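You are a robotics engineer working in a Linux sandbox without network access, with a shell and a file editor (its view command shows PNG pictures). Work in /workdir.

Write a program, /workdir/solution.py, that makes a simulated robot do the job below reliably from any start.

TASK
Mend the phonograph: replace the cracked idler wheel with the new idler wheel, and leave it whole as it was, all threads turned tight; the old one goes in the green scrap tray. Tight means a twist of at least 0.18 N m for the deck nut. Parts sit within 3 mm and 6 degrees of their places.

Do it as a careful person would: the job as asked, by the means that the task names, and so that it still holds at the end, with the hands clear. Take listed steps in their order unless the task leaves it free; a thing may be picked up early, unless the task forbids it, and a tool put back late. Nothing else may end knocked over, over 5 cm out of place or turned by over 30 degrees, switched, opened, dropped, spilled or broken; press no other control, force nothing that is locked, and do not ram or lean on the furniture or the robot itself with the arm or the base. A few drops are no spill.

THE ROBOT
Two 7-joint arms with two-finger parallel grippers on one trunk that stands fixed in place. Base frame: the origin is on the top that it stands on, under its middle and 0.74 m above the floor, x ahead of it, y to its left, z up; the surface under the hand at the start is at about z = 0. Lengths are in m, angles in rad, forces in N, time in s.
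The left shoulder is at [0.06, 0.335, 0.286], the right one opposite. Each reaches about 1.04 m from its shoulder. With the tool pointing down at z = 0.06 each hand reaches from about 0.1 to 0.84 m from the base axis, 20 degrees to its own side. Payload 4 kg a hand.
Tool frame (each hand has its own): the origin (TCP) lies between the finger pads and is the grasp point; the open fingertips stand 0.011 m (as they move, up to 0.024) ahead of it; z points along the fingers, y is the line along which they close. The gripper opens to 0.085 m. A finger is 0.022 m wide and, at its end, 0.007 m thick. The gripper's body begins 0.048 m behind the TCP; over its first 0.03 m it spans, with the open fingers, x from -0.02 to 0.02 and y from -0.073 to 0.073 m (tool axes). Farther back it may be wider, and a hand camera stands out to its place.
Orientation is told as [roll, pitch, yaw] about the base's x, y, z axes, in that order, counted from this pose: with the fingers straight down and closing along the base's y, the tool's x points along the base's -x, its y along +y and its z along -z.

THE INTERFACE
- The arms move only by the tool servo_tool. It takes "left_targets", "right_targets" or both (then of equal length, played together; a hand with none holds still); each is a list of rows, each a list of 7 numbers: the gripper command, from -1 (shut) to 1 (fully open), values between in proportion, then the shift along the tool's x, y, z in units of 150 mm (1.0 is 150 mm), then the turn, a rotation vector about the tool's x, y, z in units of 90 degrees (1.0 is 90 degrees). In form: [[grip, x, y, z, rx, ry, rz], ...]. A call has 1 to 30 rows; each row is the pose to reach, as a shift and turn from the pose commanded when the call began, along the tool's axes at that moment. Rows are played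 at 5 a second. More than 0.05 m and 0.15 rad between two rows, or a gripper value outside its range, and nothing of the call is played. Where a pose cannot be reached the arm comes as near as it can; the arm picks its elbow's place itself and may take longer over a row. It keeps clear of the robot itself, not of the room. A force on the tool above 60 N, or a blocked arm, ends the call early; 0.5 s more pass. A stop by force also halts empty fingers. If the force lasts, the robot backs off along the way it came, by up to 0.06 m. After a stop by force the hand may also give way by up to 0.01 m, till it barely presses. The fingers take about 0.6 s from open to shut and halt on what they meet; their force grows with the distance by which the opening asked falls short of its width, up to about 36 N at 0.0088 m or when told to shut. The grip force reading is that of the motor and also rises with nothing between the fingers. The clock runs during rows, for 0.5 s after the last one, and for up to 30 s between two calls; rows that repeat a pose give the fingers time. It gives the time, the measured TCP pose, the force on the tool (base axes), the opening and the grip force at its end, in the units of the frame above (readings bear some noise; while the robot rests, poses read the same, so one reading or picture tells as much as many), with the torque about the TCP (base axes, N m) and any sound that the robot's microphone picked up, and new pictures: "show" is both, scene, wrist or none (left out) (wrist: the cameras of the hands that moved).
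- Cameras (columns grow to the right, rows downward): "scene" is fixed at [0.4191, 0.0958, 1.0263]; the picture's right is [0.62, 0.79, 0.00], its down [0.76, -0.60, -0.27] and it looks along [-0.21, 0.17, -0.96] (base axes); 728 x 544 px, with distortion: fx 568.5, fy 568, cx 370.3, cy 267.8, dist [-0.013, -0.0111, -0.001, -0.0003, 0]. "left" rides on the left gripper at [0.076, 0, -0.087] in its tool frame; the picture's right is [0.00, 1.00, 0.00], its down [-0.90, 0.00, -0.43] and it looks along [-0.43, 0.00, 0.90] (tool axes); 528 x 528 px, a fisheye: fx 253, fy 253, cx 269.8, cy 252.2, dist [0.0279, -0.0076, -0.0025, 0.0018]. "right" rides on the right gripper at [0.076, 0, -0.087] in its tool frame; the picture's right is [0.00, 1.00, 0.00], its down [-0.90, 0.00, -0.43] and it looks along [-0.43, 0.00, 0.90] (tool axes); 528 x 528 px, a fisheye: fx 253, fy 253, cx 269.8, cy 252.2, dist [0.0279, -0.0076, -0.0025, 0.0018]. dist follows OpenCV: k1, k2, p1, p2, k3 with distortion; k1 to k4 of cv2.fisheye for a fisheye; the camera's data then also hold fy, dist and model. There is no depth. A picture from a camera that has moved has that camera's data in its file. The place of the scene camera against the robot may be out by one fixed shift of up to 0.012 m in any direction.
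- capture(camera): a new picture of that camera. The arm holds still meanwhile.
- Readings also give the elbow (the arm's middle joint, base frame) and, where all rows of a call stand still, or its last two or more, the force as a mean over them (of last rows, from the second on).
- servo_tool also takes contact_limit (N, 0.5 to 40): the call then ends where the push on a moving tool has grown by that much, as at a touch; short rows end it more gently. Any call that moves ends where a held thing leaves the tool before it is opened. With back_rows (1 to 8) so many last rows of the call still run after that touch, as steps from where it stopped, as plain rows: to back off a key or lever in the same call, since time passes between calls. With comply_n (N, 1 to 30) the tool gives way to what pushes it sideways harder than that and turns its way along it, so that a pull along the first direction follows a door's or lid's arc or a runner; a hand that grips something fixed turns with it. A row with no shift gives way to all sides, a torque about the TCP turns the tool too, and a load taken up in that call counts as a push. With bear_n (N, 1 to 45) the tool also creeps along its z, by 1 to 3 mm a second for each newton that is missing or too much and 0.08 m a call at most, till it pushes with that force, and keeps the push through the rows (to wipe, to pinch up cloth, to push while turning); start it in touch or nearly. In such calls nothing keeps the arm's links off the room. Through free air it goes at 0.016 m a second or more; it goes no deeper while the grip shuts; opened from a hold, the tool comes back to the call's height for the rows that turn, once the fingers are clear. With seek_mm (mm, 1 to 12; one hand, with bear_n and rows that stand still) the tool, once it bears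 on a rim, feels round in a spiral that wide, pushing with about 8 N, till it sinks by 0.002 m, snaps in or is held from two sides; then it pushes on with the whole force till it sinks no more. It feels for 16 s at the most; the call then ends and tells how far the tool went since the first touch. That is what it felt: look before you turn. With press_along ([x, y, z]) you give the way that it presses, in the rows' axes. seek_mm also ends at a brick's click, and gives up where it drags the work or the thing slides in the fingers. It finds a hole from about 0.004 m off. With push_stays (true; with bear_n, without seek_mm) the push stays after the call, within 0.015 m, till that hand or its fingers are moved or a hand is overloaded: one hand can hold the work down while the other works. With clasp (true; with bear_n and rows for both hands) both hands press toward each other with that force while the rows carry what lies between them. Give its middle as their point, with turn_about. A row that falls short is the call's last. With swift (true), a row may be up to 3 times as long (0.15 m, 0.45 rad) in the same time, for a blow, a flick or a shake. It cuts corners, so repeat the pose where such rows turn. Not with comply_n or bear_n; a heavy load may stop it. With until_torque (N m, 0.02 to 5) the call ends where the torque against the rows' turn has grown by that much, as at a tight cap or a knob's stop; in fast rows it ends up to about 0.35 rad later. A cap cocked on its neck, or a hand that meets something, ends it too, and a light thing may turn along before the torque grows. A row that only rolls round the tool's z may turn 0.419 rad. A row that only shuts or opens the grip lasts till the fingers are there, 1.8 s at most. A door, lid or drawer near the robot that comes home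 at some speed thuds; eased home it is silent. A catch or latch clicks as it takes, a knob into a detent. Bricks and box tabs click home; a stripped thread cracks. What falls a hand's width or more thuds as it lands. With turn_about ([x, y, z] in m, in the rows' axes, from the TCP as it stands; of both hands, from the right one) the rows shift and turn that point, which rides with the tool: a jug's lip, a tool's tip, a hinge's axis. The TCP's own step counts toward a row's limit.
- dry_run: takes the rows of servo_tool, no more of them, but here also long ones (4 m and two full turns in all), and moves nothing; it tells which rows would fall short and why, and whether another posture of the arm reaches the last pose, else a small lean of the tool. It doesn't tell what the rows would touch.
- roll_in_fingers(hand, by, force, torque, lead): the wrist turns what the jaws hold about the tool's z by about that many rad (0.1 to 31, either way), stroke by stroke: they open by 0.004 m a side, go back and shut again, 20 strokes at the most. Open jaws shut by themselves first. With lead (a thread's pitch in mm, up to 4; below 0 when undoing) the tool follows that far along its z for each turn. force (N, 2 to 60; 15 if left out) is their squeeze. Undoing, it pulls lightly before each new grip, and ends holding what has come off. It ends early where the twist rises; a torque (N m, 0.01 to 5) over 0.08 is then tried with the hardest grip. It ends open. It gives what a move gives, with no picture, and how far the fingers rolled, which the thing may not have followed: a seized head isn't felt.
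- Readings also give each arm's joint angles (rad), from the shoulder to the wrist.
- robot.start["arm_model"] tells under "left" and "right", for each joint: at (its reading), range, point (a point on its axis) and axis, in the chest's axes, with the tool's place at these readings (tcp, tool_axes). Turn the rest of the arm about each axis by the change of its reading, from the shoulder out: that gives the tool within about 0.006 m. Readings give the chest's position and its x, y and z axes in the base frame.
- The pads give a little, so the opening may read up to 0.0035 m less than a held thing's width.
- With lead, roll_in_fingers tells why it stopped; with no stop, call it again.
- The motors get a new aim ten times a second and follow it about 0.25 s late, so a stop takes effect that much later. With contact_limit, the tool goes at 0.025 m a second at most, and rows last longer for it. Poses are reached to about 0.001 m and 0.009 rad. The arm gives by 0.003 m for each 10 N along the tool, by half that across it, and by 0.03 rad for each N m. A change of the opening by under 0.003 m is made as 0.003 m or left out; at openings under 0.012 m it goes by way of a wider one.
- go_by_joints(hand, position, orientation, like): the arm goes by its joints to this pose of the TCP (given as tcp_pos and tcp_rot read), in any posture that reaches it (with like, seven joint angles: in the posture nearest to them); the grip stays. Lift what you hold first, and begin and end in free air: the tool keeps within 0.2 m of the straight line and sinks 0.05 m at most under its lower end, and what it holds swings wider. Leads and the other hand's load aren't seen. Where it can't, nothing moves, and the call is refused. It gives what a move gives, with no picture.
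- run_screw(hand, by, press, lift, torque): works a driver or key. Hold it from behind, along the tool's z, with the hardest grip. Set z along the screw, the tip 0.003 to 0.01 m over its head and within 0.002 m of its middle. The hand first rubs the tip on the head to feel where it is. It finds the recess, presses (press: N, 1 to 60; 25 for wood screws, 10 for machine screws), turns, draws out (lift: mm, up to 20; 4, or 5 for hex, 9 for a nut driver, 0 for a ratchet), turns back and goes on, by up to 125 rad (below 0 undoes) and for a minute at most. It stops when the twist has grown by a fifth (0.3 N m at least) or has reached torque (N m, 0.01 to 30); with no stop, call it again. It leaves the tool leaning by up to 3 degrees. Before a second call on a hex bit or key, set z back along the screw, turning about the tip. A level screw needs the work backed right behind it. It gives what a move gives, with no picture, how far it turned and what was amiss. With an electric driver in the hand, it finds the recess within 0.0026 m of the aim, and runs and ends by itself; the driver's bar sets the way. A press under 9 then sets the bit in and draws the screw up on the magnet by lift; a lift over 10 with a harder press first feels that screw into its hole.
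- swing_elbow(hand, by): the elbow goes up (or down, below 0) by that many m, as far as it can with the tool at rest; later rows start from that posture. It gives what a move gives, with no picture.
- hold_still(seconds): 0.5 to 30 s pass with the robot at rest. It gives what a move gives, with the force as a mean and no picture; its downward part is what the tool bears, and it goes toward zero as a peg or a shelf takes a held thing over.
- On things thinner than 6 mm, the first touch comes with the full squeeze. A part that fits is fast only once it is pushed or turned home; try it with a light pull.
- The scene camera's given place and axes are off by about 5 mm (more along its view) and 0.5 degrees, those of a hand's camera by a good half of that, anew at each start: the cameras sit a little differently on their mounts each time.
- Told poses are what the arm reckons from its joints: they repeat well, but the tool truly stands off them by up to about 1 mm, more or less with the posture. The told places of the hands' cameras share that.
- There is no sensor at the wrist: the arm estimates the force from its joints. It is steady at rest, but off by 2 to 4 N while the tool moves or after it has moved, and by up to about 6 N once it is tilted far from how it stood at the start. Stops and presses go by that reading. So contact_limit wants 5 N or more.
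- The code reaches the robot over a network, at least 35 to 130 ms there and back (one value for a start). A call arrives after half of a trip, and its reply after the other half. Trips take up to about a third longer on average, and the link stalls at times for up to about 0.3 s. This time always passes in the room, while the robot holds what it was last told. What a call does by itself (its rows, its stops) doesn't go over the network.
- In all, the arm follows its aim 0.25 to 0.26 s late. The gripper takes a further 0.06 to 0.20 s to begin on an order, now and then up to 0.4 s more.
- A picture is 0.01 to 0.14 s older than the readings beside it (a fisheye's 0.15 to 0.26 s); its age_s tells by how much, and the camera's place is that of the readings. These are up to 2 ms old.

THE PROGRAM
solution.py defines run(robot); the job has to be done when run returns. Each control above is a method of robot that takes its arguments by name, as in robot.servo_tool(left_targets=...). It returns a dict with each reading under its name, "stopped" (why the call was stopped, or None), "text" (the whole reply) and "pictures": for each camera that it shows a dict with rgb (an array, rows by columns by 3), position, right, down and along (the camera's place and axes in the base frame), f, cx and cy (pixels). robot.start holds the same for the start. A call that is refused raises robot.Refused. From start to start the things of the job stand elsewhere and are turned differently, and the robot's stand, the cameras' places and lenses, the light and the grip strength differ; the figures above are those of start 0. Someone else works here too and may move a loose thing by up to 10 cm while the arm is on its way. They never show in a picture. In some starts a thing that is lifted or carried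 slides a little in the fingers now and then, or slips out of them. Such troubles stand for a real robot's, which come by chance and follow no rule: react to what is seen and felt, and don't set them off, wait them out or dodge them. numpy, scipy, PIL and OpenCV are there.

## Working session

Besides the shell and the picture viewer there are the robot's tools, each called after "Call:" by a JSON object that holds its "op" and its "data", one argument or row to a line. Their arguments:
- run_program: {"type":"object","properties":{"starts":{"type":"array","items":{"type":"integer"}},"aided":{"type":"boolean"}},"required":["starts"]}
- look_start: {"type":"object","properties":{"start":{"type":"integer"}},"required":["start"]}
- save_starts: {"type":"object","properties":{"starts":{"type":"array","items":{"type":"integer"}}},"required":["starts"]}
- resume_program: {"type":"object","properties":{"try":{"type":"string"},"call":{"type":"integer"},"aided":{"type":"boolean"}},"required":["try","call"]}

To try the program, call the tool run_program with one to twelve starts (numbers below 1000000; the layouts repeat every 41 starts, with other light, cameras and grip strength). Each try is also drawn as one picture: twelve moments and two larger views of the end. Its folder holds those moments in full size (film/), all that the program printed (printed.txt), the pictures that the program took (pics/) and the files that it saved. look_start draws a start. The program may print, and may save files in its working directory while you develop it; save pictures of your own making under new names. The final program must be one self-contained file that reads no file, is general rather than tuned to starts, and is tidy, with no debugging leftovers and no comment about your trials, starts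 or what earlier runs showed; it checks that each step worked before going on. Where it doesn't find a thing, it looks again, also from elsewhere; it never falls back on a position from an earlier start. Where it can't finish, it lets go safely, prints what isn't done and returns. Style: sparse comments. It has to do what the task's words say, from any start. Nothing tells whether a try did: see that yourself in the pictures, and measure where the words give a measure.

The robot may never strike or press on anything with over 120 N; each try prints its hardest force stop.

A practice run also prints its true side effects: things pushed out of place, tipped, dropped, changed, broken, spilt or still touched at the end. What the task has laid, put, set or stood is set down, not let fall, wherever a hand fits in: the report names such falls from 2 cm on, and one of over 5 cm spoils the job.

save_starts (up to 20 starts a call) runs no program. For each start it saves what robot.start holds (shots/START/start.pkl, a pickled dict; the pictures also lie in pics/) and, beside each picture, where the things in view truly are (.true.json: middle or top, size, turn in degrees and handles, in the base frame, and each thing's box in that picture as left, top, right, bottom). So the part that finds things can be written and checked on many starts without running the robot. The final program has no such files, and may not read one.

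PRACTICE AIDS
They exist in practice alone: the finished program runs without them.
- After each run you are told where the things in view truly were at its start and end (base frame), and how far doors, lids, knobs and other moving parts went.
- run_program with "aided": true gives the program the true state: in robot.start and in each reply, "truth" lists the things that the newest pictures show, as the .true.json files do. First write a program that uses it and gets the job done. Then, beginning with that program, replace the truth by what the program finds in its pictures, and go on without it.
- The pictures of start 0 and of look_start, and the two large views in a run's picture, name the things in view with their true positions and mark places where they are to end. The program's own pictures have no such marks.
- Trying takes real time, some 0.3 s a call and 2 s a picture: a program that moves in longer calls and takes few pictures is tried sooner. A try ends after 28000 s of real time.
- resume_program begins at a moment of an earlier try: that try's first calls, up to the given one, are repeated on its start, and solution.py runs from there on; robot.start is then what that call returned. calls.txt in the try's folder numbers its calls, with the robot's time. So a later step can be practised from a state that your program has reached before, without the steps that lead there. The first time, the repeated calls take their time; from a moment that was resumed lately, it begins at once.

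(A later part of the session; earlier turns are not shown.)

```bash
cd /workdir; cat src/f_plan.py src/g_motion.py
```

```text
# ---------------------------------------------------------------- choosing grips, places and ways

LEANS = np.radians([0, -4, 4, -8, 8, -13, 13, -18, 18, -24, 24, -30, 30, -36, 36])
STROKE_STEP = np.pi / 16


@dataclass
class Plan:
    hand: str
    lean: float
    turn: float             # the tool's yaw less the part's
    target: np.ndarray      # the part's pose when it has been moved
    goal: str


def grip_cost(hand, part, foot, yaw, lean, solids, opening=None):
    """What it costs to hold the part at this foot and to lift it straight up from there."""
    pos, rot = grasp_pose(part, foot, yaw, lean)
    lift = np.maximum(CARRY_HEIGHT - foot[..., 2], 0.03)
    cost = np.zeros(pos.shape[:-1])
    for share in (0.0, 0.25, 0.55, 1.0):
        posture, pads, body = clearance(hand, pos + np.multiply.outer(share * lift, UP), rot, opening or part.opening, solids)
        cost = np.maximum(cost, np.where((pads > 0) & (body > 0.003), posture + 1.5 * ramp(body, 0.016, 0.003), np.inf))
    for failed_hand, failed_pos, failed_rot in part.failed:
        alike = (np.linalg.norm((pos - failed_pos)[..., :2], axis=-1) < 0.02) & (np.sum(rot * failed_rot, (-1, -2)) > 2.85)
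        cost += 4.0 * alike * (failed_hand == hand)
    return cost


def stroke_range(bench, hand, nut, lean):
    """The yaws between which the hand can turn this nut, and what that costs."""
    seat = bench.seat_of(nut)
    yaws = yaw_for(hand, seat, np.arange(10, -11, -1) * STROKE_STEP)
    costs = grip_cost(hand, nut, seat, yaws, lean + 0 * yaws, bench.solids(hand, [nut]), nut.width + 0.009)
    best = None, None, np.inf
    for steps in (16, 12, 8, 4):
        for first in range(len(yaws) - steps):
            span = costs[first:first + steps + 1]
            cost = (span.max() + span.mean()) / 2 + 16 / steps - 1
            if cost < best[2]:
                best = yaws[first], yaws[first + steps], cost
    return best


def site_costs(bench, hand, part, pose, at_seat, without=()):
    """The cost of each lean and each turn of the grip for the part at this pose."""
    lean, grip_turn = np.meshgrid(LEANS, part.grip_turns, indexing="ij")
    leaning = abs(lean) * (14 if at_seat else 7)
    if at_seat and part.fastening == "thread":
        return leaning + [[stroke_range(bench, hand, part, angle)[2]] for angle in LEANS]
    return leaning + grip_cost(hand, part, pose, pose[3] + grip_turn, lean, bench.solids(hand, [part, *without]))


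def find_berth(bench, part, hand, lean, grip_turn, twist, taker=None, margin=0.025):
    """A free place on the table where this grip can set the part down; taker is a hand and lean that must reach it too."""
    solids = bench.solids(hand, [part])
    taken = solids + [solid for other in bench.parts.values() if other is not part and other.berth is not None
                      for solid in part_solids(other, other.berth)]
    taken.append(block(bench.tray, (-0.05, 0.05), (-0.05, 0.05), (0, 0.022)))
    spots = floor_grid(bench.case, 36, 0.015).reshape(-1, 3)
    size = max(part.radius, min(part.half))
    room = bench.look_up(bench.room, spots) - size
    gap = np.minimum(gaps(spots + 0.004 * UP, taken), gaps(spots + 0.07 * UP, taken)) - size
    cost = 3 * np.linalg.norm(spots - bench.case[:3], axis=1) + 1.5 * ramp(room, 0.08, 0.02) + ramp(gap, 0.07, 0.03)
    cost += 5 * bench.look_up(bench.doubt, spots) + 2 * ramp(spots[:, 0], 0.15, 0.0)
    for user in [hand] + ([taker[0]] if taker else []):
        radius = bearing(user, spots)[1]
        cost += np.where(radius < 0.8, 12 * np.maximum(abs(radius - 0.45) - 0.1, 0), np.inf)
    cost[(room < margin) | (gap < margin)] = np.inf
    order = np.argsort(cost)[:min(np.isfinite(cost).sum(), 240)]
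    twists = np.arange(-8, 9) * 0.25
    for first in range(0, len(order), 16):
        chosen = order[first:first + 16]
        feet = np.repeat(spots[chosen, None], len(twists), 1)
        yaws = yaw_for(hand, feet, twists)
        total = cost[chosen, None] + 0.3 * abs(twists - twist) + grip_cost(hand, part, feet, yaws, lean + 0 * yaws, solids)
        outline = feet[..., None, :] + part.outline() @ np.swapaxes(turn(2, yaws - grip_turn), -1, -2)
        spare = np.min([gaps(outline + z * UP, taken).min(-1) for z in (0.004, 0.07, CARRY_HEIGHT)], 0)
        total += ramp(spare, 0.06, 0.025)
        total[np.minimum(spare, bench.look_up(bench.room, outline).min(-1) + 0.005) < margin] = np.inf
        if taker and np.isfinite(total.min()):
            other_yaws = yaw_for(taker[0], feet, twists)
            total += grip_cost(taker[0], part, feet, other_yaws, taker[1] + 0 * yaws, bench.solids(taker[0], [part])).min(1)[:, None]
        i, j = np.unravel_index(np.argmin(total), total.shape)
        if np.isfinite(total[i, j]):
            return np.array([*feet[i, j], yaws[i, j] - grip_turn])
    return None


def goal_pose(bench, part, goal):
    return bench.seat_of(part) if goal == "seat" else bench.tray + [0, 0, TRAY_FLOOR, 0]


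def plan_to_table(bench, part, start, taker=None):
    """The cheapest of these grips for which the table has a place."""
    pose = bench.pose_of(part)
    ways = [(hand, lean, costs) for hand, table in zip(HANDS, start) for lean, costs in zip(LEANS, table) if np.isfinite(costs.min())]
    ways.sort(key=lambda way: way[2].min())
    for margin, (hand, lean, costs) in product((0.025, 0.012), ways[:10]):
        grip_turn = part.grip_turns[np.argmin(costs)]
        twist = 0.0 if part.screwed_on else twist_for(hand, pose, pose[3] + grip_turn)
        berth = find_berth(bench, part, hand, lean, grip_turn, twist, taker, margin)
        if berth is not None:
            return Plan(hand, lean, grip_turn, berth, "table")
    return None


def choose(bench, part, goal, active, without=()):
    """Plans a move of the part to its seat, the tray or the table; by way of the table if that is much easier."""
    pose = bench.pose_of(part)
    start = np.array([site_costs(bench, hand, part, pose, part.seated, without) + 1.2 * (hand != active) for hand in HANDS])
    plan = None
    if goal == "table":
        plan = plan_to_table(bench, part, start)
    else:
        target = goal_pose(bench, part, goal)
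        end = np.array([site_costs(bench, hand, part, target, goal == "seat") for hand in HANDS])
        turning = np.full((part.sides,) * 2, np.inf if part.is_plate else 2.0 * ("wheel" not in part.name))
        np.fill_diagonal(turning, 0)
        direct = start[..., None] + end[..., None, :] + turning
        if np.isfinite(end.min()) and direct.min() > start.min() + end.min() + 3.5:
            h, lean, _ = np.unravel_index(np.argmin(end), end.shape)
            plan = plan_to_table(bench, part, start, (HANDS[h], LEANS[lean]))
        if plan is None and np.isfinite(direct.min()):
            h, lean, i, j = np.unravel_index(np.argmin(direct), direct.shape)
            turns = part.grip_turns
            plan = Plan(HANDS[h], LEANS[lean], turns[i], target + [0, 0, 0, turns[j] - turns[i]], goal)
    if plan is None:
        raise Trouble(f"no hand can bring the {part.name} to the {goal}")
    return plan


def vantage(bench, hand, spot, height, twist, opening=FULL_OPENING):
    """A clear pose near this spot from which the hand's camera looks down on it, if there is one."""
    pos = floor_grid(spot, 14, 0.02).reshape(-1, 3) + height * UP
    rot = tool_axes(yaw_for(hand, pos, twist), 0.0)
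    posture, pads, body = clearance(hand, pos, rot, opening, bench.solids(hand))
    aside = np.linalg.norm((pos + 0.02 * rot[..., 0] - spot[:3])[:, :2], axis=1)
    cost = np.where(np.minimum(pads, body) > 0.03, posture + 12 * aside, np.inf)
    best = np.argmin(cost)
    return (pos[best], rot[best]) if np.isfinite(cost[best]) else None


def stance(rot):
    """The yaw and the lean of a tool whose fingers close along a level line."""
    yaw = np.arctan2(-rot[0, 1], rot[1, 1])
    m = FLIP @ turn(2, -yaw) @ rot
    return yaw, np.arctan2(m[0, 2], m[2, 2])


def route(hand, start, end, opening, solids, load=None):
    """Poses that lead up, across and down from one pose to another, round the arm's own foot and clear of the solids."""
    first, last = (np.array([*bearing(hand, pos), twist_for(hand, pos, stance(rot)[0]), stance(rot)[1]]) for pos, rot in (start, end))
    lowest = CARRY_HEIGHT + max(fingertip(opening), 0 if load is None else -np.min(load @ start[1][2]))
    share = np.linspace(0, 1, 101)
    arch = np.sin(np.pi * share)
    paces = share, ramp(share, 0.5, 1), ramp(share, 0, 0.5)
    best, best_merit = None, -np.inf
    for extra, pace, bulge, upright in product((0, 0.04, 0.1, 0.17), paces, (0, 0.5, 1), (0, 1) if load is None else (0,)):
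        if best_merit > 0.012 - 0.05 * extra:
            break
        azimuth, radius, twist, lean = (first + np.c_[share, share, pace, pace] * (last - first)).T
        radius = radius + bulge * arch**0.6 * (0.42 - radius)
        heights = np.linspace(*(max(pos[2], lowest + extra) for pos, _ in (start, end)), len(share))
        pos = np.c_[SHOULDER[hand][:2] + radius[:, None] * np.c_[np.cos(azimuth), np.sin(azimuth)], heights]
        rot = tool_axes(azimuth - np.pi - twist, lean * (1 - upright * arch))
        posture, pads, body = clearance(hand, pos[::2], rot[::2], opening, solids, load)
        room = np.minimum(pads, body)
        merit = np.min(room + np.maximum(0.016 - room[[0, -1]].min(), 0)) - 0.05 * extra
        if np.isfinite(posture[2:-2]).all() and room.min() > min(0.002, *(room[[0, -1]] - 0.001)) and merit > best_merit:
            best, best_merit = (pos, rot), merit
    if best is None:
        return None
    pos, rot = best
    turns = Rotation.from_matrix(np.swapaxes(rot[:-1], 1, 2) @ rot[1:]).magnitude()
    effort = np.r_[0, np.cumsum(np.maximum(np.linalg.norm(np.diff(pos, axis=0), axis=1) / 0.035, turns / 0.115))]
    picks = np.searchsorted(effort, np.linspace(0, effort[-1], int(effort[-1]) + 2)[1:] - 1e-9)
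    corners = [start, (pos[0], rot[0]), *((pos[i], rot[i]) for i in picks), (pos[-1], rot[-1]), end]
    return [pose for here, there in zip(corners, corners[1:]) for pose in line(here, there)]


def line(start, end, step=0.045, turn_step=0.14):
    spin = Rotation.from_matrix(start[1].T @ end[1]).as_rotvec()
    count = int(np.ceil(max(np.linalg.norm(end[0] - start[0]) / step, np.linalg.norm(spin) / turn_step) - 1e-6))
    return [(start[0] + share * (end[0] - start[0]), start[1] @ Rotation.from_rotvec(share * spin).as_matrix())
            for share in np.arange(1, count + 1) / max(count, 1)]


# ---------------------------------------------------------------- moving an arm


class Arm:
    """One arm: what it last read, and the pose and opening that it was last told."""

    def __init__(self, robot, hand):
        self.robot, self.hand = robot, hand
        self.side = 1 if hand == "left" else -1
        self.ready = np.array([0.36, 0.24 * self.side, 0.47]), tool_axes(-self.side * np.pi / 2, 0.0)
        self.folded = False
        self.opening = FULL_OPENING
        self.mount = None
        self.sounds = []
        self.note(robot.start)
        self.aim = self.pose

    def note(self, reply):
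        pos, angles, self.joints, self.force, self.width = (
            np.asarray(reply[f"{self.hand}_{key}"], float) for key in ("tcp_pos", "tcp_rot", "joint angles", "ft_force", "grip_width"))
        self.pose = pos, Rotation.from_euler("xyz", angles).as_matrix() @ FLIP
        self.stopped = reply.get("stopped") or ""
        self.sounds += [row for row in reply.get("text", "").splitlines() if row.startswith("heard")]

    def heard(self, sound):
        return any(sound in row for row in self.sounds)

    def play(self, poses, **options):
        """Runs through the poses and tells whether it got to their end."""
        for first in range(0, len(poses), 30):
            (pos, rot), rows, spin = self.aim, [], np.zeros(3)
            for self.aim in poses[first:first + 30]:
                short = Rotation.from_matrix(rot.T @ self.aim[1]).as_rotvec()
                spin = short * (1 - 2 * np.pi / np.linalg.norm(short)) if short @ spin < -4 else short
                rows.append([2 * self.opening / FULL_OPENING - 1, *(self.aim[0] - pos) @ rot / 0.15, *spin / (np.pi / 2)])
            reply = self.robot.servo_tool(**{f"{self.hand}_targets": np.array(rows).tolist()}, **options)
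            self.note(reply)
            if self.stopped or "out of reach" in reply["text"]:
                self.aim = self.pose
                return False
        return True

    def shift(self, by, step=0.045, rest=0, **options):
        end = self.aim[0] + by, self.aim[1]
        return self.play(line(self.aim, end, step) + [end] * rest, **options)

    def grip(self, opening):
        self.opening = opening
        self.play([self.aim])

    def settle(self, pos, rot):
        """Comes to the pose and works off what the readings show to be missing."""
        self.play(line(self.aim, (pos, rot), 0.012, 0.05) + [(pos, rot)])
        for _ in range(4):
            miss, spin = pos - self.pose[0], rot @ self.pose[1].T
            askew = Rotation.from_matrix(spin).magnitude() > 0.013
            if np.linalg.norm(miss * [1, 1, 0.4]) < 0.0004 and not askew:
                return
            end = self.aim[0] + 0.8 * miss, spin @ self.aim[1] if askew else self.aim[1]
            self.play(line(self.aim, end, 0.012, 0.05) + [end])
        if np.linalg.norm(pos - self.pose[0]) > 0.002:
            raise Mishap(f"the {self.hand} hand does not reach its place")

    def feel_round(self):
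        """Bears down lightly and circles till what the hand holds sinks."""
        self.play([self.aim] * 2, bear_n=6, seek_mm=4, press_along=(-self.aim[1][2]).tolist())
        self.aim = self.pose

    def twirl(self, pivot, lean, angle, sink=0.0, step=0.4, **options):
        """Lets the fingers come to their opening, then turns clockwise about the upright through the pivot (tool's frame)."""
        pos, rot = self.aim
        down = turn(1, lean)[2]
        pivot = pivot if lean else np.zeros(3)
        count = int(abs(angle) / (min(step, 0.135) if lean else step)) + 1
        poses = []
        for share in np.linspace(0, 1, count + 1):
            turned = rot @ Rotation.from_rotvec(share * angle * down).as_matrix()
            poses.append((pos + (rot - turned) @ pivot + share * sink * rot @ down, turned))
        return self.play(poses, **options)

    def jump(self, joints):
        pos, rot, _, _ = forward(self.hand, joints)
        angles = Rotation.from_matrix(rot @ FLIP).as_euler("xyz")
        self.note(self.robot.go_by_joints(hand=self.hand, position=pos.tolist(), orientation=angles.tolist(), like=joints.tolist()))
        self.aim = self.pose
        if np.linalg.norm(self.pose[0] - pos) > 0.03:
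            raise Trouble(f"the {self.hand} arm is held up")

    def unfold(self):
        self.jump(inverse(self.hand, *self.ready))
        self.folded = False

    def fold(self):
        """From the ready pose to one high above the table, out of the other arm's way."""
        self.jump(np.array([0, -0.1, 0, 0.75, 0, 1.6, np.copysign(1.2, self.joints[6])]))
        self.folded = True

    def raise_elbow(self):
        highest = forward(self.hand, inverse(self.hand, *self.pose))[2]
        elbow = forward(self.hand, self.joints)[2]
        if np.linalg.norm(highest - elbow) > 0.1:
            self.note(self.robot.swing_elbow(hand=self.hand, by=float(highest[2] - elbow[2] + 0.01)))

    def look(self):
        """A picture whose camera is placed by the TCP's reading, so that what it shows is in the frame the hand moves in."""
        picture = self.robot.capture(camera=self.hand)["pictures"][self.hand]
        view = View({**picture, "position": self.pose[0] + self.pose[1] @ CAMERA_PLACE}, self.mount)
        view.hide_hand(*self.pose, self.width)
        return view
```

```bash
cd /workdir; cat src/i_job.py
```

```text
# ---------------------------------------------------------------- the job

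STRIP_ORDER = ("spindle cap", "adaptor ring", "platter", "rear nut", "front nut", "deck plate", "keeper cap")
LOOK_HEIGHT = 0.05
TOUCH = 8.0
HARDEST_PULL, HARDEST_PUSH = 36.0, 46.0
PROBES = np.vstack([np.zeros((2, 3)), hoop(0.002, 0.0, 4)])
DECK_TURNS = np.radians([0.8, -0.8, 1.6, -1.6, 2.4, -2.4])


class Job:
    def __init__(self, robot):
        self.robot = robot
        self.bench = Bench()
        self.arms = {hand: Arm(robot, hand) for hand in HANDS}
        self.arm = None
        self.held = self.foot = self.load = self.heading = None

    # -- getting about

    def use(self, hand):
        if self.arm is self.arms[hand]:
            return
        if self.arm is not None:
            self.go(self.arm.ready, FULL_OPENING)
        self.arm = self.arms[hand]
        for other in self.arms.values():
            if other is not self.arm and not other.folded:
                other.fold()
        if self.arm.folded:
            self.arm.unfold()

    def go(self, pose, opening=None):
        """Travels clear of everything, with what the hand holds."""
        arm, part, load = self.arm, self.held, self.load
        self.heading = arm.hand, *pose
        if part is None:
            arm.raise_elbow()
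            arm.opening, load = opening, None
        for _ in range(3):
            arm.aim = arm.pose
            path = route(arm.hand, arm.aim, pose, part.width if part else opening, self.bench.solids(arm.hand, [part]), load)
            if path is None:
                break
            arm.play(path + [pose] * 2)
            self.check_grip()
            if np.linalg.norm(arm.pose[0] - pose[0]) < 0.006:
                return
        raise Mishap(f"the {arm.hand} hand finds no way")

    def foot_now(self):
        return self.arm.pose[0] + self.arm.pose[1] @ self.foot

    def check_grip(self):
        if self.held is not None and abs(self.arm.width - self.held.width) > 0.004:
            raise Mishap(f"the {self.held.name} is no longer in the hand")

    # -- looking

    def survey(self):
        """Raises both hands and finds the case, the tray and the new wheel from above."""
        bench, wheel = self.bench, self.bench.parts["new wheel"]
        for arm in self.arms.values():
            azimuth, radius = bearing(arm.hand, arm.aim[0])
            inward = max(radius - 0.5, 0) * np.array([np.cos(azimuth), np.sin(azimuth), 0])
            arm.shift((0.42 - arm.aim[0][2]) * UP - inward)
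        self.unfold_both()
        views = [arm.look() for arm in self.arms.values()]
        lookouts = product((0.38, 0.26), ([0.45, 0.0, 0], [0.25, 0.0, 0], [0.45, 0.45, 0], [0.15, 0.6, 0]), HANDS)
        while True:
            if bench.case is None:
                bench.case = best_sweep(views, CASE_PATTERN, (0.35, 0), 0.6, 0.006, ALL_YAWS, 0.75)
            if bench.tray is None:
                bench.tray = find_tray(views, (0.3, 0), 0.7)
            if bench.case is not None:
                bench.leaflet = find_leaflet(bench, views)
                wheel.pose = best_sweep(views, wheel.pattern, bench.case, 0.55, 0.002, (0.0,), 0.55, free_places(bench, wheel, 0.0))
            if all(pose is not None for pose in (bench.case, bench.tray, wheel.pose)):
                return views
            height, spot, hand = next(lookouts, (None, None, None))
            if hand is None:
                raise Trouble("the phonograph, the tray or the new wheel is not to be seen")
            self.use(hand)
            views += self.views_of(np.multiply(spot, [1, self.arm.side, 1]), [(height, 0.0)])

    def unfold_both(self):
        waiting = sorted(self.arms.values(), key=lambda arm: arm.side * arm.pose[0][1])
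        for _ in range(5):
            arm = waiting.pop(0)
            try:
                arm.unfold()
            except self.robot.Refused:
                waiting.append(arm)
            if not waiting:
                return
        raise Trouble("the arms cannot be raised")

    def views_of(self, spot, stands):
        """Yields a picture of the spot for each height and twist of the hand that can be reached."""
        for height, twist in stands:
            pose = vantage(self.bench, self.arm.hand, spot, height, twist)
            if pose is not None:
                self.go(pose, FULL_OPENING)
                yield self.arm.look()

    def calibrate(self, hand):
        """Finds how the hand's camera sits on its mount from pictures of the case taken all round."""
        bench = self.bench
        self.use(hand)
        way = np.sign(twist_for(hand, self.arm.aim[0], stance(self.arm.aim[1])[0]))
        views = []
        for aside, height, twist in ((0.07, 0.28, 1.7), (0, 0.16, 1.7), (-0.07, 0.2, 0.0), (0, 0.15, 0.0), (0, 0.16, -1.7)):
            views += self.views_of(carry(bench.case, [0.01 + aside, 0, 0]), [(height, way * twist)])
        edges = bench.case_edges()
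        for view in views:
            start = snap(view, edges, bench.case, 0.021, 0.0015, np.radians(np.arange(-4, 5)))
            pose, mount, support = refine(views, edges, start, [0.01, 0.01, 0, 0.05], [0.003] * 3 + [0.006] * 3, (10, 7, 4, 2, 1.5))
            if support > 0.6:
                bench.case, self.arm.mount = pose, mount
                for fitted in views:
                    fitted.mount = mount
                return views
        raise Trouble(f"the {hand} camera does not show the phonograph clearly")

    def prepare(self):
        bench = self.bench
        views = self.survey()
        for hand in sorted(HANDS, key=lambda hand: -abs(bearing(hand, bench.case)[1] - 0.45)):
            views += self.calibrate(hand)
        bench.leaflet = find_leaflet(bench, views)
        bench.chart(views)
        for name in ("deck plate", "platter"):
            part = bench.parts[name]
            above = [other for other in bench.parts.values() if other.seat[2] > part.seat[2]]
            part.berth = choose(bench, part, "table", self.arm.hand, above).target

    def sight_case(self, view):
        """Updates the case's pose from this picture, or from others if it is not where it was."""
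        bench = self.bench
        pose = fit_case(bench, view, bench.case)
        if pose is not None:
            bench.case = pose
            return
        for view in self.views_of(bench.case, [(0.3, 0.0), (0.3, 1.5), (0.3, -1.5)]):
            for guess in (bench.case, best_sweep([view], CASE_PATTERN, bench.case, 0.2, 0.004, ALL_YAWS, 0.6)):
                pose = None if guess is None else fit_case(bench, view, guess)
                if pose is not None:
                    bench.case = pose
                    raise Mishap("the phonograph had to be sought")
        raise Trouble("the phonograph is not to be seen")

    def sight_tray(self, view):
        bench = self.bench
        pose = find_tray([view], bench.tray, 0.13)
        if pose is not None:
            bench.tray = pose
            return
        for view in self.views_of(bench.tray, [(0.3, 0.0), (0.3, 1.5), (0.3, -1.5)]):
            pose = find_tray([view], bench.tray, 0.3)
            if pose is not None:
                bench.tray = pose
                raise Mishap("the tray had to be sought")
        raise Trouble("the tray is not to be seen")

    def sight_part(self, part):
        """Updates the part's pose from a picture; it must still be near enough for the plan."""
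        bench, view = self.bench, self.arm.look()
        expected = bench.pose_of(part)
        if part.seated:
            self.sight_case(view)
            if part.screwed_on:
                pose, support = fit_part(part, view, bench.pose_of(part), 0.002)
                if support > 0.5:
                    bench.case[:2] += (pose - bench.pose_of(part))[:2]
        else:
            pose, support = fit_part(part, view, expected)
            part.pose = pose if support > 0.6 else seek_part(bench, part, view, expected, 0.15, [expected[2]])
            if part.pose is None:
                self.search(part, expected)
                raise Mishap(f"the {part.name} had to be sought")
        change = bench.pose_of(part) - expected
        if np.linalg.norm(change[:3]) > 0.012 or abs(wrap(change[3])) > 0.15:
            raise Mishap(f"the {part.name} is not where it was")

    def search(self, part, around):
        """Looks for a lost part on its pin, and then ever wider round a place."""
        bench = self.bench
        part.seated, part.pose = False, None
        stands = [(0.18, 0.0), (0.18, 1.6), (0.18, -1.6)]
        for spot, reach in [(around, 0.16), *((carry(around, point), 0.2) for point in hoop(0.2, 0.0, 6))]:
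            for view in self.views_of(spot, stands if spot is around else stands[:1]):
                if self.seen_on_pin(part, view):
                    return
                part.pose = seek_part(bench, part, view, np.r_[spot[:3], around[3]], reach, LEVELS)
                if part.pose is not None:
                    return
        raise Trouble(f"the {part.name} is not to be seen")

    def seen_on_pin(self, part, view):
        seat = self.bench.seat_of(part)
        raised = THREAD if part.fastening == "thread" else 0.0
        pose, support = fit_part(part, view, seat + [0, 0, raised, 0], 0.003)
        if support > 0.6 and np.linalg.norm((pose - seat)[:2]) < 0.003:
            part.seated, part.undone = True, raised
        return part.seated

    # -- handling

    def seize(self, part, yaw, lean):
        """Sinks the open fingers round the part."""
        arm, pose = self.arm, self.bench.pose_of(part)
        pos, rot = grasp_pose(part, pose, yaw, lean)
        above = part.height - part.hold + 0.004
        arm.settle(pos + above * UP, rot)
        arm.shift(-above * UP, 0.004, contact_limit=TOUCH)
        if arm.pose[0][2] > pos[2] + 0.002:
            raise Mishap(f"the fingers meet something at the {part.name}")
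        self.foot = (pose[:3] - arm.pose[0]) @ arm.pose[1] * [1, 0, 1]

    def take(self, part, plan):
        arm, bench = self.arm, self.bench
        strokes = stroke_range(bench, arm.hand, part, plan.lean)[:2] if part.screwed_on else None

        def yaw():
            return strokes[0] if strokes else bench.pose_of(part)[3] + plan.turn

        pos, rot = grasp_pose(part, bench.pose_of(part), yaw(), plan.lean)
        self.go((pos + LOOK_HEIGHT * UP, rot), part.opening)
        self.sight_part(part)
        self.seize(part, yaw(), plan.lean)
        if strokes:
            self.unscrew(part, plan.lean, strokes[1] - strokes[0])
        else:
            arm.grip(0.0)
            self.lift(part)
        part.pose = np.array([*self.foot_now(), stance(arm.pose[1])[0] - plan.turn])
        part.seated, part.berth, self.held = False, None, part
        self.load = (carry(part.pose, part.outline()) - arm.pose[0]) @ arm.pose[1]
        self.check_grip()

    def lift(self, part):
        arm = self.arm
        if abs(arm.width - part.width) > 0.004:
            raise Mishap(f"the fingers missed the {part.name}")
        start = arm.aim
        if part.seated and part.fastening == "snap":
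            free = self.pull_off()
        else:
            free = arm.shift((part.entry * part.seated + 0.006) * UP, 0.005, contact_limit=14)
        if not free and abs(arm.width - part.width) < 0.004:
            arm.play(line(arm.aim, start, 0.003), contact_limit=20)
            raise Mishap(f"the {part.name} does not come off")

    def pull_off(self):
        """Pulls ever harder, giving way to what pushes the hand sideways, and tells whether the part came free."""
        arm = self.arm
        level, slack, pull = arm.pose[0][2], arm.force, np.zeros(3)
        for _ in range(25):
            arm.shift(0.002 * UP + 0.0002 * pull * [1, 1, 0], 0.001, rest=1)
            pull = arm.force - slack
            if arm.pose[0][2] > level + 0.004 or pull[2] < -HARDEST_PULL:
                break
        return pull[2] > -7

    def unscrew(self, nut, lean, stroke):
        arm = self.arm
        lead = PITCH * stroke / (2 * np.pi)
        for _ in range(int((THREAD + 3 * PITCH) / lead)):
            arm.opening = 0.0
            turned = arm.twirl(self.foot, lean, -stroke, -lead)
            if not turned or abs(arm.width - nut.width) > 0.003:
                raise Mishap(f"the {nut.name} does not turn")
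            nut.undone += lead
            if nut.undone > THREAD + 0.4 * PITCH:
                start = arm.aim
                if arm.shift(0.004 * UP, 0.001, contact_limit=7) and arm.shift(0.008 * UP, 0.003, contact_limit=TOUCH):
                    nut.undone = 0.0
                    return
                if abs(arm.width - nut.width) > 0.004:
                    return
                arm.settle(*start)
                nut.undone -= PITCH
            arm.opening = nut.width + 0.009
            arm.twirl(self.foot, lean, stroke)
        raise Mishap(f"the {nut.name} does not come off")

    def over(self, pose, height, plan):
        """The tool's pose at which the held part stands this high above that pose."""
        rot = tool_axes(pose[3] + plan.turn, plan.lean)
        return pose[:3] + height * UP - rot @ self.foot, rot

    def let_go(self):
        arm, part = self.arm, self.held
        self.held = None
        arm.grip(part.opening)
        arm.shift((part.height + 0.008) * UP, 0.012)

    def set_down(self, part, plan):
        arm = self.arm
        if plan.goal == "tray":
            self.go(self.over(plan.target, 0.09, plan))
            view = arm.look()
            view.hide(arm.pose[0] + self.load @ arm.pose[1].T)
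            self.sight_tray(view)
            plan.target[:2] = self.bench.tray[:2]
        self.go(self.over(plan.target, 0.014, plan))
        arm.shift(-0.026 * UP, 0.0022, contact_limit=6)
        self.check_grip()
        foot = self.foot_now()
        if abs(foot[2] - plan.target[2]) > 0.007:
            if plan.goal == "table":
                self.bench.bins.append(post(ORIGIN, foot[:2], 0.02, 0.003))
            raise Mishap(f"the {part.name} does not stand on the {plan.goal}")
        part.pose = np.array([*foot[:2], *plan.target[2:]])
        self.let_go()
        if plan.goal == "tray":
            self.check_tray(part)

    def check_tray(self, part):
        self.arm.shift(0.03 * UP)
        self.sight_tray(self.arm.look())
        self.sight_part(part)
        if np.linalg.norm((part.pose - self.bench.tray)[:2]) > 0.03:
            raise Mishap(f"the {part.name} lies beside the tray")

    def sight_grip(self, part, view, plan):
        """Checks how the part sits in the fingers, and blanks it out of the picture."""
        arm = self.arm
        expected = np.array([*self.foot_now(), stance(arm.pose[1])[0] - plan.turn])
        pose, support = fit_part(part, view, expected, 0.003)
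        view.hide(carry(expected, np.vstack([part.outline(), part.outline() + part.height * UP])))
        if support < 0.5:
            return
        if np.linalg.norm((pose - expected)[:3]) > 0.003:
            raise Mishap(f"the {part.name} has shifted in the fingers")
        if part.is_plate:
            plan.turn -= pose[3] - expected[3]

    def fit(self, part, plan):
        arm, bench = self.arm, self.bench
        strokes = stroke_range(bench, arm.hand, part, plan.lean)[:2] if part.fastening == "thread" else None
        spin = strokes[1] - plan.turn - bench.case[3] if strokes else plan.target[3] - bench.case[3]
        self.go(self.over(bench.seat_of(part) + [0, 0, 0, spin], max(LOOK_HEIGHT, part.entry + 0.016), plan))
        view = arm.look()
        self.sight_grip(part, view, plan)
        if part.radius < 0.05 and not part.is_plate:
            self.sight_case(view)
        arm.sounds.clear()
        self.thread_on(part, bench.seat_of(part) + [0, 0, 0, 0 if part.is_plate else spin], plan)
        part.seated = True
        if strokes:
            part.undone, self.held = THREAD, None
            self.screw_down(part, plan.lean, *strokes)
            self.held = part
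        foot = self.foot_now()
        self.let_go()
        if part.fastening == "snap" and not arm.heard("snap"):
            self.press_home(part, foot, plan.lean)

    def thread_on(self, part, seat, plan):
        """Lowers the part over its pin, feeling round for the way in where it lands on top."""
        arm = self.arm
        rest = {"none": 0.0, "snap": 0.001, "thread": THREAD}[part.fastening]

        def height():
            self.check_grip()
            return self.foot_now()[2] - seat[2]

        def lower():
            arm.shift((rest - 0.006 - height()) * UP, 0.002, contact_limit=TOUCH)

        for probe in PROBES:
            arm.settle(*self.over(seat + [*probe, 0], part.entry + 0.004, plan))
            lower()
            if height() > part.entry - 0.002:
                arm.feel_round()
                if rest + 0.002 < height() < part.entry - 0.002:
                    lower()
            for angle in DECK_TURNS if part.is_plate else ():
                if 0.002 < height() < STUD_HEIGHT + 0.005:
                    arm.shift((STUD_HEIGHT + 0.003 - height()) * UP, 0.004)
                    arm.twirl(self.foot, plan.lean, wrap(stance(arm.aim[1])[0] - plan.turn - seat[3] - angle))
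                    lower()
            if height() < rest + 0.0022:
                return
            arm.shift((part.entry + 0.005 - height()) * UP, 0.004)
        raise Mishap(f"the {part.name} does not go onto its pin")

    def press_home(self, part, foot, lean):
        """Pushes on the part's top with the shut fingertips till it snaps."""
        arm = self.arm
        rot = arm.aim[1]
        arm.grip(0.0)
        tip = [-0.011 * np.sign(lean), 0, fingertip(0.0)]
        arm.settle(foot + (part.height + 0.004) * UP - rot @ tip, rot)
        arm.shift(-0.012 * UP, 0.002, contact_limit=TOUCH)
        touch = arm.pose
        for _ in range(12):
            if arm.heard("snap") or arm.force[2] > HARDEST_PUSH or arm.pose[0][2] < touch[0][2] - 0.004:
                break
            arm.shift(-0.003 * UP, 0.001, rest=1)
        arm.play(line(arm.aim, (touch[0] + 0.012 * UP, rot), 0.006))
        if not arm.heard("snap"):
            raise Mishap(f"the {part.name} does not snap home")

    def screw_down(self, nut, lean, low, high):
        """Runs the nut down in quick strokes, and tries to tighten it whenever the twist rises."""
        arm = self.arm
        turns, thread_turns = 0.0, THREAD / PITCH
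        while turns < thread_turns + 2.5:
            angle, push = high - low, 0.0008 * (turns < 1.4)
            arm.opening = 0.0
            free = arm.twirl(self.foot, lean, angle, min(PITCH * angle / (2 * np.pi), nut.undone) + push,
                             until_torque=0.25 if turns > thread_turns - 1.4 else 0.45)
            if abs(arm.width - nut.width) > 0.003 or not (free or "torque" in arm.stopped):
                raise Mishap(f"the {nut.name} does not turn")
            if not free:
                angle = angle / 2 + wrap(high - stance(arm.pose[1])[0] - angle / 2)
            turns += angle / (2 * np.pi)
            nut.undone = max(THREAD - PITCH * turns, 0.0)
            arm.opening = nut.width + 0.009
            arm.twirl(self.foot, lean, -angle, -push)
            if not free or turns > thread_turns + 0.4:
                arm.settle(*grasp_pose(nut, self.bench.pose_of(nut), high, lean))
                tight, angle = self.tighten(lean, min(high - low, 0.9))
                if tight and nut.undone > 1.2 * PITCH:
                    raise Mishap(f"the {nut.name} jams on its thread")
                if tight:
                    nut.undone = 0.0
                    return
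                turns += angle / (2 * np.pi)
                arm.opening = nut.width + 0.009
                arm.twirl(self.foot, lean, -angle)
        nut.undone = THREAD
        raise Mishap(f"the {nut.name} does not take its thread")

    def tighten(self, lean, most):
        """Turns in small steps till the shut fingers ride up the nut's corners, which takes about 0.4 N m."""
        arm = self.arm
        arm.grip(0.0)
        narrowest, angle = arm.width, 0.0
        while angle < most and arm.width < narrowest + 0.00065:
            arm.twirl(self.foot, lean, 0.07)
            narrowest, angle = min(narrowest, arm.width), angle + 0.07
        return arm.width >= narrowest + 0.00065, angle

    def bring(self, name, goal):
        """Brings a part to its seat, the tray or the table, trying anew after a mishap."""
        bench, part = self.bench, self.bench.parts[name]
        for _ in range(10):
            plan = choose(bench, part, goal, self.arm.hand)
            try:
                self.use(plan.hand)
                self.preview(part, plan)
                self.take(part, plan)
                if plan.goal == "seat":
                    self.fit(part, plan)
                else:
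                    self.set_down(part, plan)
                if plan.goal == goal:
                    return
            except Mishap as mishap:
                print(f"Trying again: {mishap}.")
                part.failed.append(self.heading)
                self.recover(plan)
        raise Trouble(f"the {name} could not be brought to the {goal}")

    def preview(self, part, plan):
        """Looks at the goal beforehand where the part would hide it, or where it may have been moved."""
        bench = self.bench
        if plan.goal == "seat" and (part.is_plate or part.radius > 0.05):
            pos, rot = grasp_pose(part, plan.target, plan.target[3] + plan.turn, plan.lean)
            self.go((pos + 0.07 * UP, rot), FULL_OPENING)
            before = bench.case[3]
            self.sight_case(self.arm.look())
            plan.target[3] += bench.case[3] - before

    def recover(self, plan):
        """Ends with the hand empty and raised, and with each part's place known."""
        arm, bench, part = self.arm, self.bench, self.held
        for _ in range(3):
            if part is None or abs(arm.width - part.width) > 0.004:
                break
            part.pose = np.array([*self.foot_now(), stance(arm.pose[1])[0] - plan.turn])
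            twist = twist_for(arm.hand, arm.pose[0], stance(arm.pose[1])[0])
            berth = find_berth(bench, part, arm.hand, plan.lean, plan.turn, twist, margin=0.015)
            if berth is None:
                raise Trouble(f"there is no place for the {part.name}")
            try:
                self.set_down(part, Plan(arm.hand, plan.lean, plan.turn, berth, "table"))
                return
            except Mishap:
                continue
        lost = None if part is None else np.array([*self.foot_now()[:2], 0, stance(arm.pose[1])[0] - plan.turn])
        self.held = None
        arm.grip(min(arm.width + 0.012, FULL_OPENING))
        arm.shift(0.025 * UP, 0.012)
        if lost is not None:
            self.search(part, lost)

    def withdraw(self):
        """Takes the hand away; if it still holds a part, it lowers that onto whatever lies below first."""
        arm = self.arm
        if self.held is not None:
            arm.shift(-(self.foot_now()[2] + 0.005) * UP, 0.004, contact_limit=TOUCH)
            self.let_go()
        if arm is not None:
            self.go(arm.ready, min(arm.width, FULL_OPENING))


def run(robot):
    job = Job(robot)
    steps = [(name, "table") for name in STRIP_ORDER] + [("old wheel", "tray"), ("new wheel", "seat")]
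    steps += [(name, "seat") for name in reversed(STRIP_ORDER)]
    try:
        job.prepare()
        while steps:
            job.bring(*steps[0])
            steps.pop(0)
    except (Trouble, robot.Refused) as trouble:
        print(f"Stopped: {trouble}. Not done:", ", ".join(f"{name} to the {goal}" for name, goal in steps))
    try:
        job.withdraw()
    except (Trouble, robot.Refused) as trouble:
        print(f"The hand could not be taken away: {trouble}.")
```

```bash
cd /workdir; cat src/c_vision.py src/h_find.py
```

```text
# ---------------------------------------------------------------- pictures


class View:
    """A picture with its camera. The mount is a shift and a turn that correct the camera's told place."""

    def __init__(self, picture, mount=None):
        self.lens = picture
        self.rgb = picture["rgb"].astype(np.float32)
        axes = np.stack([picture[key] for key in ("right", "down", "along")], 1)
        self.told = np.asarray(picture["position"], float), Rotation.from_matrix(axes).as_matrix()
        self.mount = np.zeros(6) if mount is None else mount
        self.fisheye = picture.get("model") == "fisheye"
        self.free = np.zeros(self.rgb.shape[:2], np.uint8)
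        self.free[4:-4, 4:-4] = 1
        if self.fisheye:
            v, u = np.indices(self.free.shape)
            self.free[np.hypot(u - picture["cx"], v - picture["cy"]) > 1.04 * picture["f"]] = 0
        self.tones = None

    def camera(self, mount=None):
        mount = self.mount if mount is None else mount
        position, axes = self.told
        return position + axes @ mount[:3], axes @ Rotation.from_rotvec(mount[3:]).as_matrix()

    def project(self, points, mount=None):
        position, axes = self.camera(mount)
        x, y, z = np.moveaxis((points - position) @ axes, -1, 0)
        lens = self.lens
        k = lens.get("dist", np.zeros(5))
        if self.fisheye:
            r = np.hypot(x, y) + 1e-12
            t = np.minimum(np.arctan2(r, z), 1.6)
            gain = t * np.polyval([*k[3::-1], 1], t * t) / r
            u, v = x * gain, y * gain
        else:
            a, b = (np.clip(w / np.maximum(z, 1e-6), -1, 1) for w in (x, y))
            r2 = a * a + b * b
            gain = np.polyval([k[4], k[1], k[0], 1], r2)
            u = a * gain + 2 * k[2] * a * b + k[3] * (r2 + 2 * a * a)
            v = b * gain + k[2] * (r2 + 2 * b * b) + 2 * k[3] * a * b
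        return np.stack([lens["f"] * u + lens["cx"], lens.get("fy", lens["f"]) * v + lens["cy"]], -1)

    def hide(self, points, margin=4):
        hull = cv2.convexHull(np.round(self.project(points)).astype(np.int32))
        cv2.fillConvexPoly(self.free, hull, 0)
        cv2.polylines(self.free, [hull], True, 0, 2 * margin)

    def hide_hand(self, pos, rot, opening):
        tip, inner = fingertip(opening), opening / 2
        pad = lattice([-0.011, 0.011], [inner, inner + 0.008], [tip, tip - 0.038])
        link = np.vstack([lattice([-0.014, 0.014], [inner, inner + 0.017], [tip - 0.031]),
                          lattice([-0.02, 0.02], [inner + 0.008, inner + 0.032], [tip - 0.046]),
                          lattice([-0.02, 0.02], [0.0, 0.07], [-0.07])])
        for shape in (pad, link):
            for side in (1, -1):
                self.hide(pos + shape * [1, side, 1] @ rot.T)
        self.free[int(self.project(pos + rot @ [-0.02, 0, -0.045])[1]):] = 0

    @staticmethod
    def read(image, pixels, order=cv2.INTER_LINEAR):
        flat = pixels.reshape(-1, pixels.shape[-2], 2).astype(np.float32)
        return cv2.remap(image, flat, None, order).reshape(pixels.shape[:-1] + image.shape[2:])

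    def sees(self, pixels):
        return self.read(self.free, pixels, cv2.INTER_NEAREST) > 0

    def tone(self, name):
        """How much each pixel is of this colour, from 0 to 1. The table's wood sets the white and the light."""
        if self.tones is None:
            red, light, blue = np.moveaxis(np.log(cv2.GaussianBlur(self.rgb, (0, 0), 0.6) + 4), -1, 0)
            warmth, tint = red - blue, 2 * light - red - blue
            table = self.project(lattice(np.linspace(0, 0.65, 66), np.linspace(-0.6, 0.6, 121), [0.0]))
            w, t, g = (self.read(m, table)[self.sees(table)] for m in (warmth, tint, light))
            woody = (w > 0.2) & (w < 0.8) & (abs(t - 0.03) < 0.13)
            if woody.sum() > 30:
                woody &= w > np.percentile(w[woody], 80) - 0.12
                usual = [np.median(m[woody]) for m in (w, t, g)]
            else:
                usual = [0.45, 0.03, 4.9]
            warmth, tint, light = warmth - usual[0], tint - usual[1], light - usual[2]
            untinted = ramp(abs(tint), 0.25, 0.12)
            plain = ramp(warmth, -0.12, -0.24) * untinted
            self.tones = {
                "wood": ramp(warmth, -0.22, -0.12) * ramp(warmth, 0.45, 0.3) * ramp(abs(tint), 0.16, 0.09),
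                "table": ramp(warmth, -0.15, -0.07) * ramp(warmth, 0.4, 0.25) * ramp(abs(tint), 0.16, 0.09),
                "plain": plain,
                "pale": plain * ramp(light, -0.05, 0.25),
                "dark": ramp(light, -0.1, -0.5) * ramp(warmth, 0.0, -0.15),
                "red": ramp(tint, -0.2, -0.4) * ramp(warmth, -0.1, 0.1),
                "green": ramp(tint, 0.3, 0.6) * ramp(warmth, -0.05, -0.25),
                "yellow": ramp(tint, 0.1, 0.25) * ramp(warmth, -0.2, 0.0),
                "blue": ramp(warmth, -0.75, -1.0),
            }
        if name.startswith("not "):
            return 1 - self.tones[name[4:]]
        return self.tones[name]


def top_view(views, tone, points, unseen):
    """The mean tone at these points, over the views that show them."""
    total, count = 0.05 * unseen, 0.05
    for view in views:
        pixels = view.project(points)
        seen = view.sees(pixels)
        total, count = total + seen * view.read(view.tone(tone), pixels), count + seen
    return (total / count).astype(np.float32)


def floor_grid(centre, cells, step):
    axis = np.arange(-cells, cells + 1) * step
    return (lattice(axis, axis, [0.0]) + [*centre[:2], 0]).reshape(len(axis), len(axis), 3)


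def sweep(views, pattern, centre, reach, step, yaws=(0.0,), allowed=None):
    """The pose on the table at which the pattern's points best show their tones, and its score from 0 to 1."""
    inner = int(reach / step)
    rim = int(max(np.hypot(*points[:, :2].T).max() for _, points in pattern) / step) + 2
    grid = floor_grid(centre, inner + rim, step)
    maps = {(tone, z): top_view(views, tone, grid + z * UP, 0.4) for tone, points in pattern for z in set(points[:, 2])}
    size = 2 * inner + 1
    places = grid[rim:-rim, rim:-rim]
    best = None, 0.0
    for yaw in yaws:
        score = 1.0 if allowed is None else allowed(places, yaw)
        for tone, points in pattern:
            cells = np.round(points @ turn(2, yaw).T / step).astype(int) + rim
            score = score * sum(maps[tone, z][i:i + size, j:j + size] for (i, j, _), z in zip(cells, points[:, 2])) / len(points)
        peak = np.unravel_index(np.argmax(score), score.shape)
        value = score[peak] ** (1 / len(pattern))
        if value > best[1]:
            plateau = (score > 0.97 * score[peak]) & (np.linalg.norm(places - places[peak], axis=-1) < 6 * step)
            best = np.array([*places[plateau].mean(0), yaw]), value
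    return best


# An edge is a row of: x, y, outward normal (2), its height where that side faces the camera and
# where it faces away (NaN: not to be seen), and the colour step from outside to inside (3).
ANY_STEP = np.zeros(3)
LIGHTER = np.array([0.3, 0.65, 0.7])
DARKER = -np.full(3, 0.58)
GREYER = np.array([-0.85, -0.2, 0.45])
YELLOWER = np.array([0.4, 0.4, -0.8])
REDDER = np.array([0.5, -0.8, -0.3])


def circle(radius, near, far, step, centre=(0.0, 0.0)):
    normals = hoop(1.0, 0.0, int(np.clip(radius * 2500, 16, 90)))[:, :2]
    return np.hstack([centre + radius * normals, normals, np.tile([near, far, *step], (len(normals), 1))])


def rectangle(x_range, y_range, near, far, step):
    rows = []
    for axis, (own, other) in enumerate([(x_range, y_range), (y_range, x_range)]):
        for level, sign in zip(own, (-1, 1)):
            for along in np.linspace(other[0] + 0.006, other[1] - 0.006, 36):
                rows.append([*np.roll([level, along], axis), *np.roll([sign, 0], axis), near, far, *step])
    return np.array(rows)


def facing(view, edges, pose, mount=None):
    """The edge points that this view shows: local place, normal in the picture and colour step."""
    eye = (view.camera(mount)[0] - pose[:3]) @ turn(2, pose[3])
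    near = np.sum(edges[:, 2:4] * (eye[:2] - edges[:, :2]), 1) > 0
    points = np.c_[edges[:, :2], np.where(near, edges[:, 4], edges[:, 5])]
    keep = ~np.isnan(points[:, 2])
    points, edges = points[keep], edges[keep]
    pixels = view.project(carry(pose, points), mount)
    along = view.project(carry(pose, points + 1e-4 * np.c_[-edges[:, 3], edges[:, 2], 0 * points[:, 2]]), mount) - pixels
    normals = along[:, ::-1] * [-1, 1] / np.linalg.norm(along, axis=1, keepdims=True)
    keep = view.sees(pixels)
    return points[keep], normals[keep], edges[keep, 6:]


def contrast(slopes, steps):
    return np.where(steps.any(-1), -np.sum(slopes * steps, -1), 0.8 * np.linalg.norm(slopes, axis=-1))


def snap(view, edges, pose, reach, step, turns=(0.0,)):
    """The pose nearby at which the edges meet the most contrast."""
    points, normals, steps = facing(view, edges, pose)
    if len(points) < 8:
        return pose
    smooth = cv2.GaussianBlur(view.rgb, (0, 0), 1.0)
    slopes = [cv2.Sobel(smooth, cv2.CV_32F, *way, scale=0.125) * view.free[..., None] for way in ((1, 0), (0, 1))]
    shifts = floor_grid((0, 0), int(reach / step), step).reshape(-1, 3)
    scores = []
    for angle in turns:
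        pixels = view.project(carry(pose + [0, 0, 0, angle], points) + shifts[:, None])
        slope = sum(view.read(slopes[i], pixels) * normals[:, i, None] for i in (0, 1))
        scores.append(np.tanh(contrast(slope, steps) / 12).mean(1))
    i, j = np.unravel_index(np.argmax(scores), (len(turns), len(shifts)))
    return pose + [*shifts[j], turns[i]]


def match(view, edges, pose, mount, span):
    """For each edge point: where the picture shows it, searched along its normal, and how clearly."""
    points, normals, steps = facing(view, edges, pose, mount)
    if len(points) == 0:
        return points, normals, np.zeros((0, 2)), np.zeros(0)
    pixels = view.project(carry(pose, points), mount)
    offsets = np.arange(-span - 2, span + 2.01, 0.25)
    profile = view.read(view.rgb, pixels[:, None] + offsets[:, None] * normals[:, None])
    slope = contrast(4 * ndimage.gaussian_filter1d(profile, 2.5, axis=1, order=1, mode="nearest"), steps[:, None])
    peak = 8 + np.argmax((slope * np.exp(-0.5 * (offsets / span) ** 2))[:, 8:-8], 1)
    window = np.clip(slope - 0.4 * slope[np.arange(len(peak)), peak, None], 0, None)
    window *= abs(np.arange(len(offsets)) - peak[:, None]) <= 7
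    shift = window @ offsets / (window.sum(1) + 1e-9)
    found = pixels + shift[:, None] * normals
    return points, normals, found, ramp(slope[np.arange(len(peak)), peak], 2, 10) * view.sees(found)


def refine(views, edges, pose, pose_spread, mount_spread=None, spans=(3, 2, 1.5)):
    """Fits the pose, and the camera's mount if asked. Also gives the share of edge points that agree."""
    spread = np.r_[pose_spread, np.zeros(6) if mount_spread is None else mount_spread]
    loose = spread > 0
    prior = np.r_[pose, views[0].mount]
    state = prior.copy()

    def unpack(values):
        full = prior.copy()
        full[loose] += values * spread[loose]
        return full

    def misses(full):
        return np.concatenate([np.sum((view.project(carry(full[:4], points), full[4:]) - found) * normals, 1)
                               for view, (points, normals, found, _) in zip(views, matches)])

    for span in spans:
        matches = [match(view, edges, state[:4], state[4:], span) for view in views]
        clarity = np.concatenate([m[3] for m in matches])
        if clarity.sum() < 6:
            return pose, views[0].mount, 0.0
        fit = least_squares(lambda v: np.r_[misses(unpack(v)) * clarity, 0.7 * v], (state - prior)[loose] / spread[loose],
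                            loss="soft_l1" if span > 2 else "cauchy", f_scale=0.5, max_nfev=20)
        state = unpack(fit.x)
    return state[:4], state[4:], float(np.mean((abs(misses(state)) < 1.0) & (clarity > 0.2)))


# ---------------------------------------------------------------- finding the things

LEVELS = (0.0, 0.004, 0.016, 0.021, 0.055, 0.059, 0.078)


def best_sweep(views, pattern, centre, reach, step, yaws, least, allowed=None):
    pose, score = max((sweep([view], pattern, centre, reach, step, yaws, allowed) for view in views), key=lambda hit: hit[1])
    return pose if score >= least else None


def find_leaflet(bench, views):
    def faces_case(places, yaw):
        return (bench.case[:2] - places[..., :2]) @ [np.sin(yaw), -np.cos(yaw)] > 0.15

    pose, score = sweep(views, LEAFLET_PATTERN, bench.case, 0.65, 0.008, ALL_YAWS, faces_case)
    return pose if score > 0.64 else None


def find_tray(views, centre, reach):
    return best_sweep(views, TRAY_PATTERN, centre, reach, 0.004, ALL_YAWS[:23], 0.72)


def fit_case(bench, view, pose):
    """The case's pose near this one, or None if the picture does not bear it out."""
    edges = bench.case_edges()
    for start in (pose, None):
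        if start is None:
            start = snap(view, edges, pose, 0.018, 0.0015, np.radians(np.arange(-5, 6)))
        fitted, _, support = refine([view], edges, start, [0.003, 0.003, 0, 0.015], spans=(4, 2.5, 1.5))
        if support > 0.5:
            return fitted
    return None


def fit_part(part, view, pose, reach=0.004):
    """The part's pose near this one, and how well the picture bears it out."""
    turns = np.radians(np.arange(-4, 5)) if part.is_plate else (0.0,)
    pose = snap(view, part.edges, pose, reach, 0.0007, turns)
    pose, _, support = refine([view], part.edges, pose, [0.002, 0.002, 0, 0.02 * part.is_plate])
    shown = len(facing(view, part.edges, pose)[0]) / len(part.edges)
    return pose, support * ramp(shown, 0.2, 0.45)


def free_places(bench, part, level):
    """A test for sweep: whether the part could lie there at this height, apart from the other parts."""
    solids = bench.solids(without=[part])

    def allowed(places, _):
        lies = gaps(places + (level + 0.002) * UP, solids) > -0.001
        if level > 0:
            lies &= gaps(places + (level - 0.002) * UP, solids) < 0.001
        return lies

    return allowed


def seek_part(bench, part, view, around, reach, levels=(0.0,)):
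    """Where the picture shows the part lying within reach of a place, or None."""
    step = 0.005 if part.radius > 0.05 or part.is_plate else 0.002
    yaws = around[3] + ALL_YAWS[23:68] if part.is_plate else (around[3],)
    fits = []
    for level in levels:
        pattern = [(tone, points + level * UP) for tone, points in (part.pattern[:-1] if level else part.pattern)]
        guess = best_sweep([view], pattern, around, reach, step, yaws, 0.4, free_places(bench, part, level))
        if guess is not None:
            fits.append(fit_part(part, view, guess + [0, 0, level, 0], 3 * step))
    pose, support = max(fits, key=lambda fit: fit[1], default=(None, 0))
    return pose if support > 0.5 else None
```

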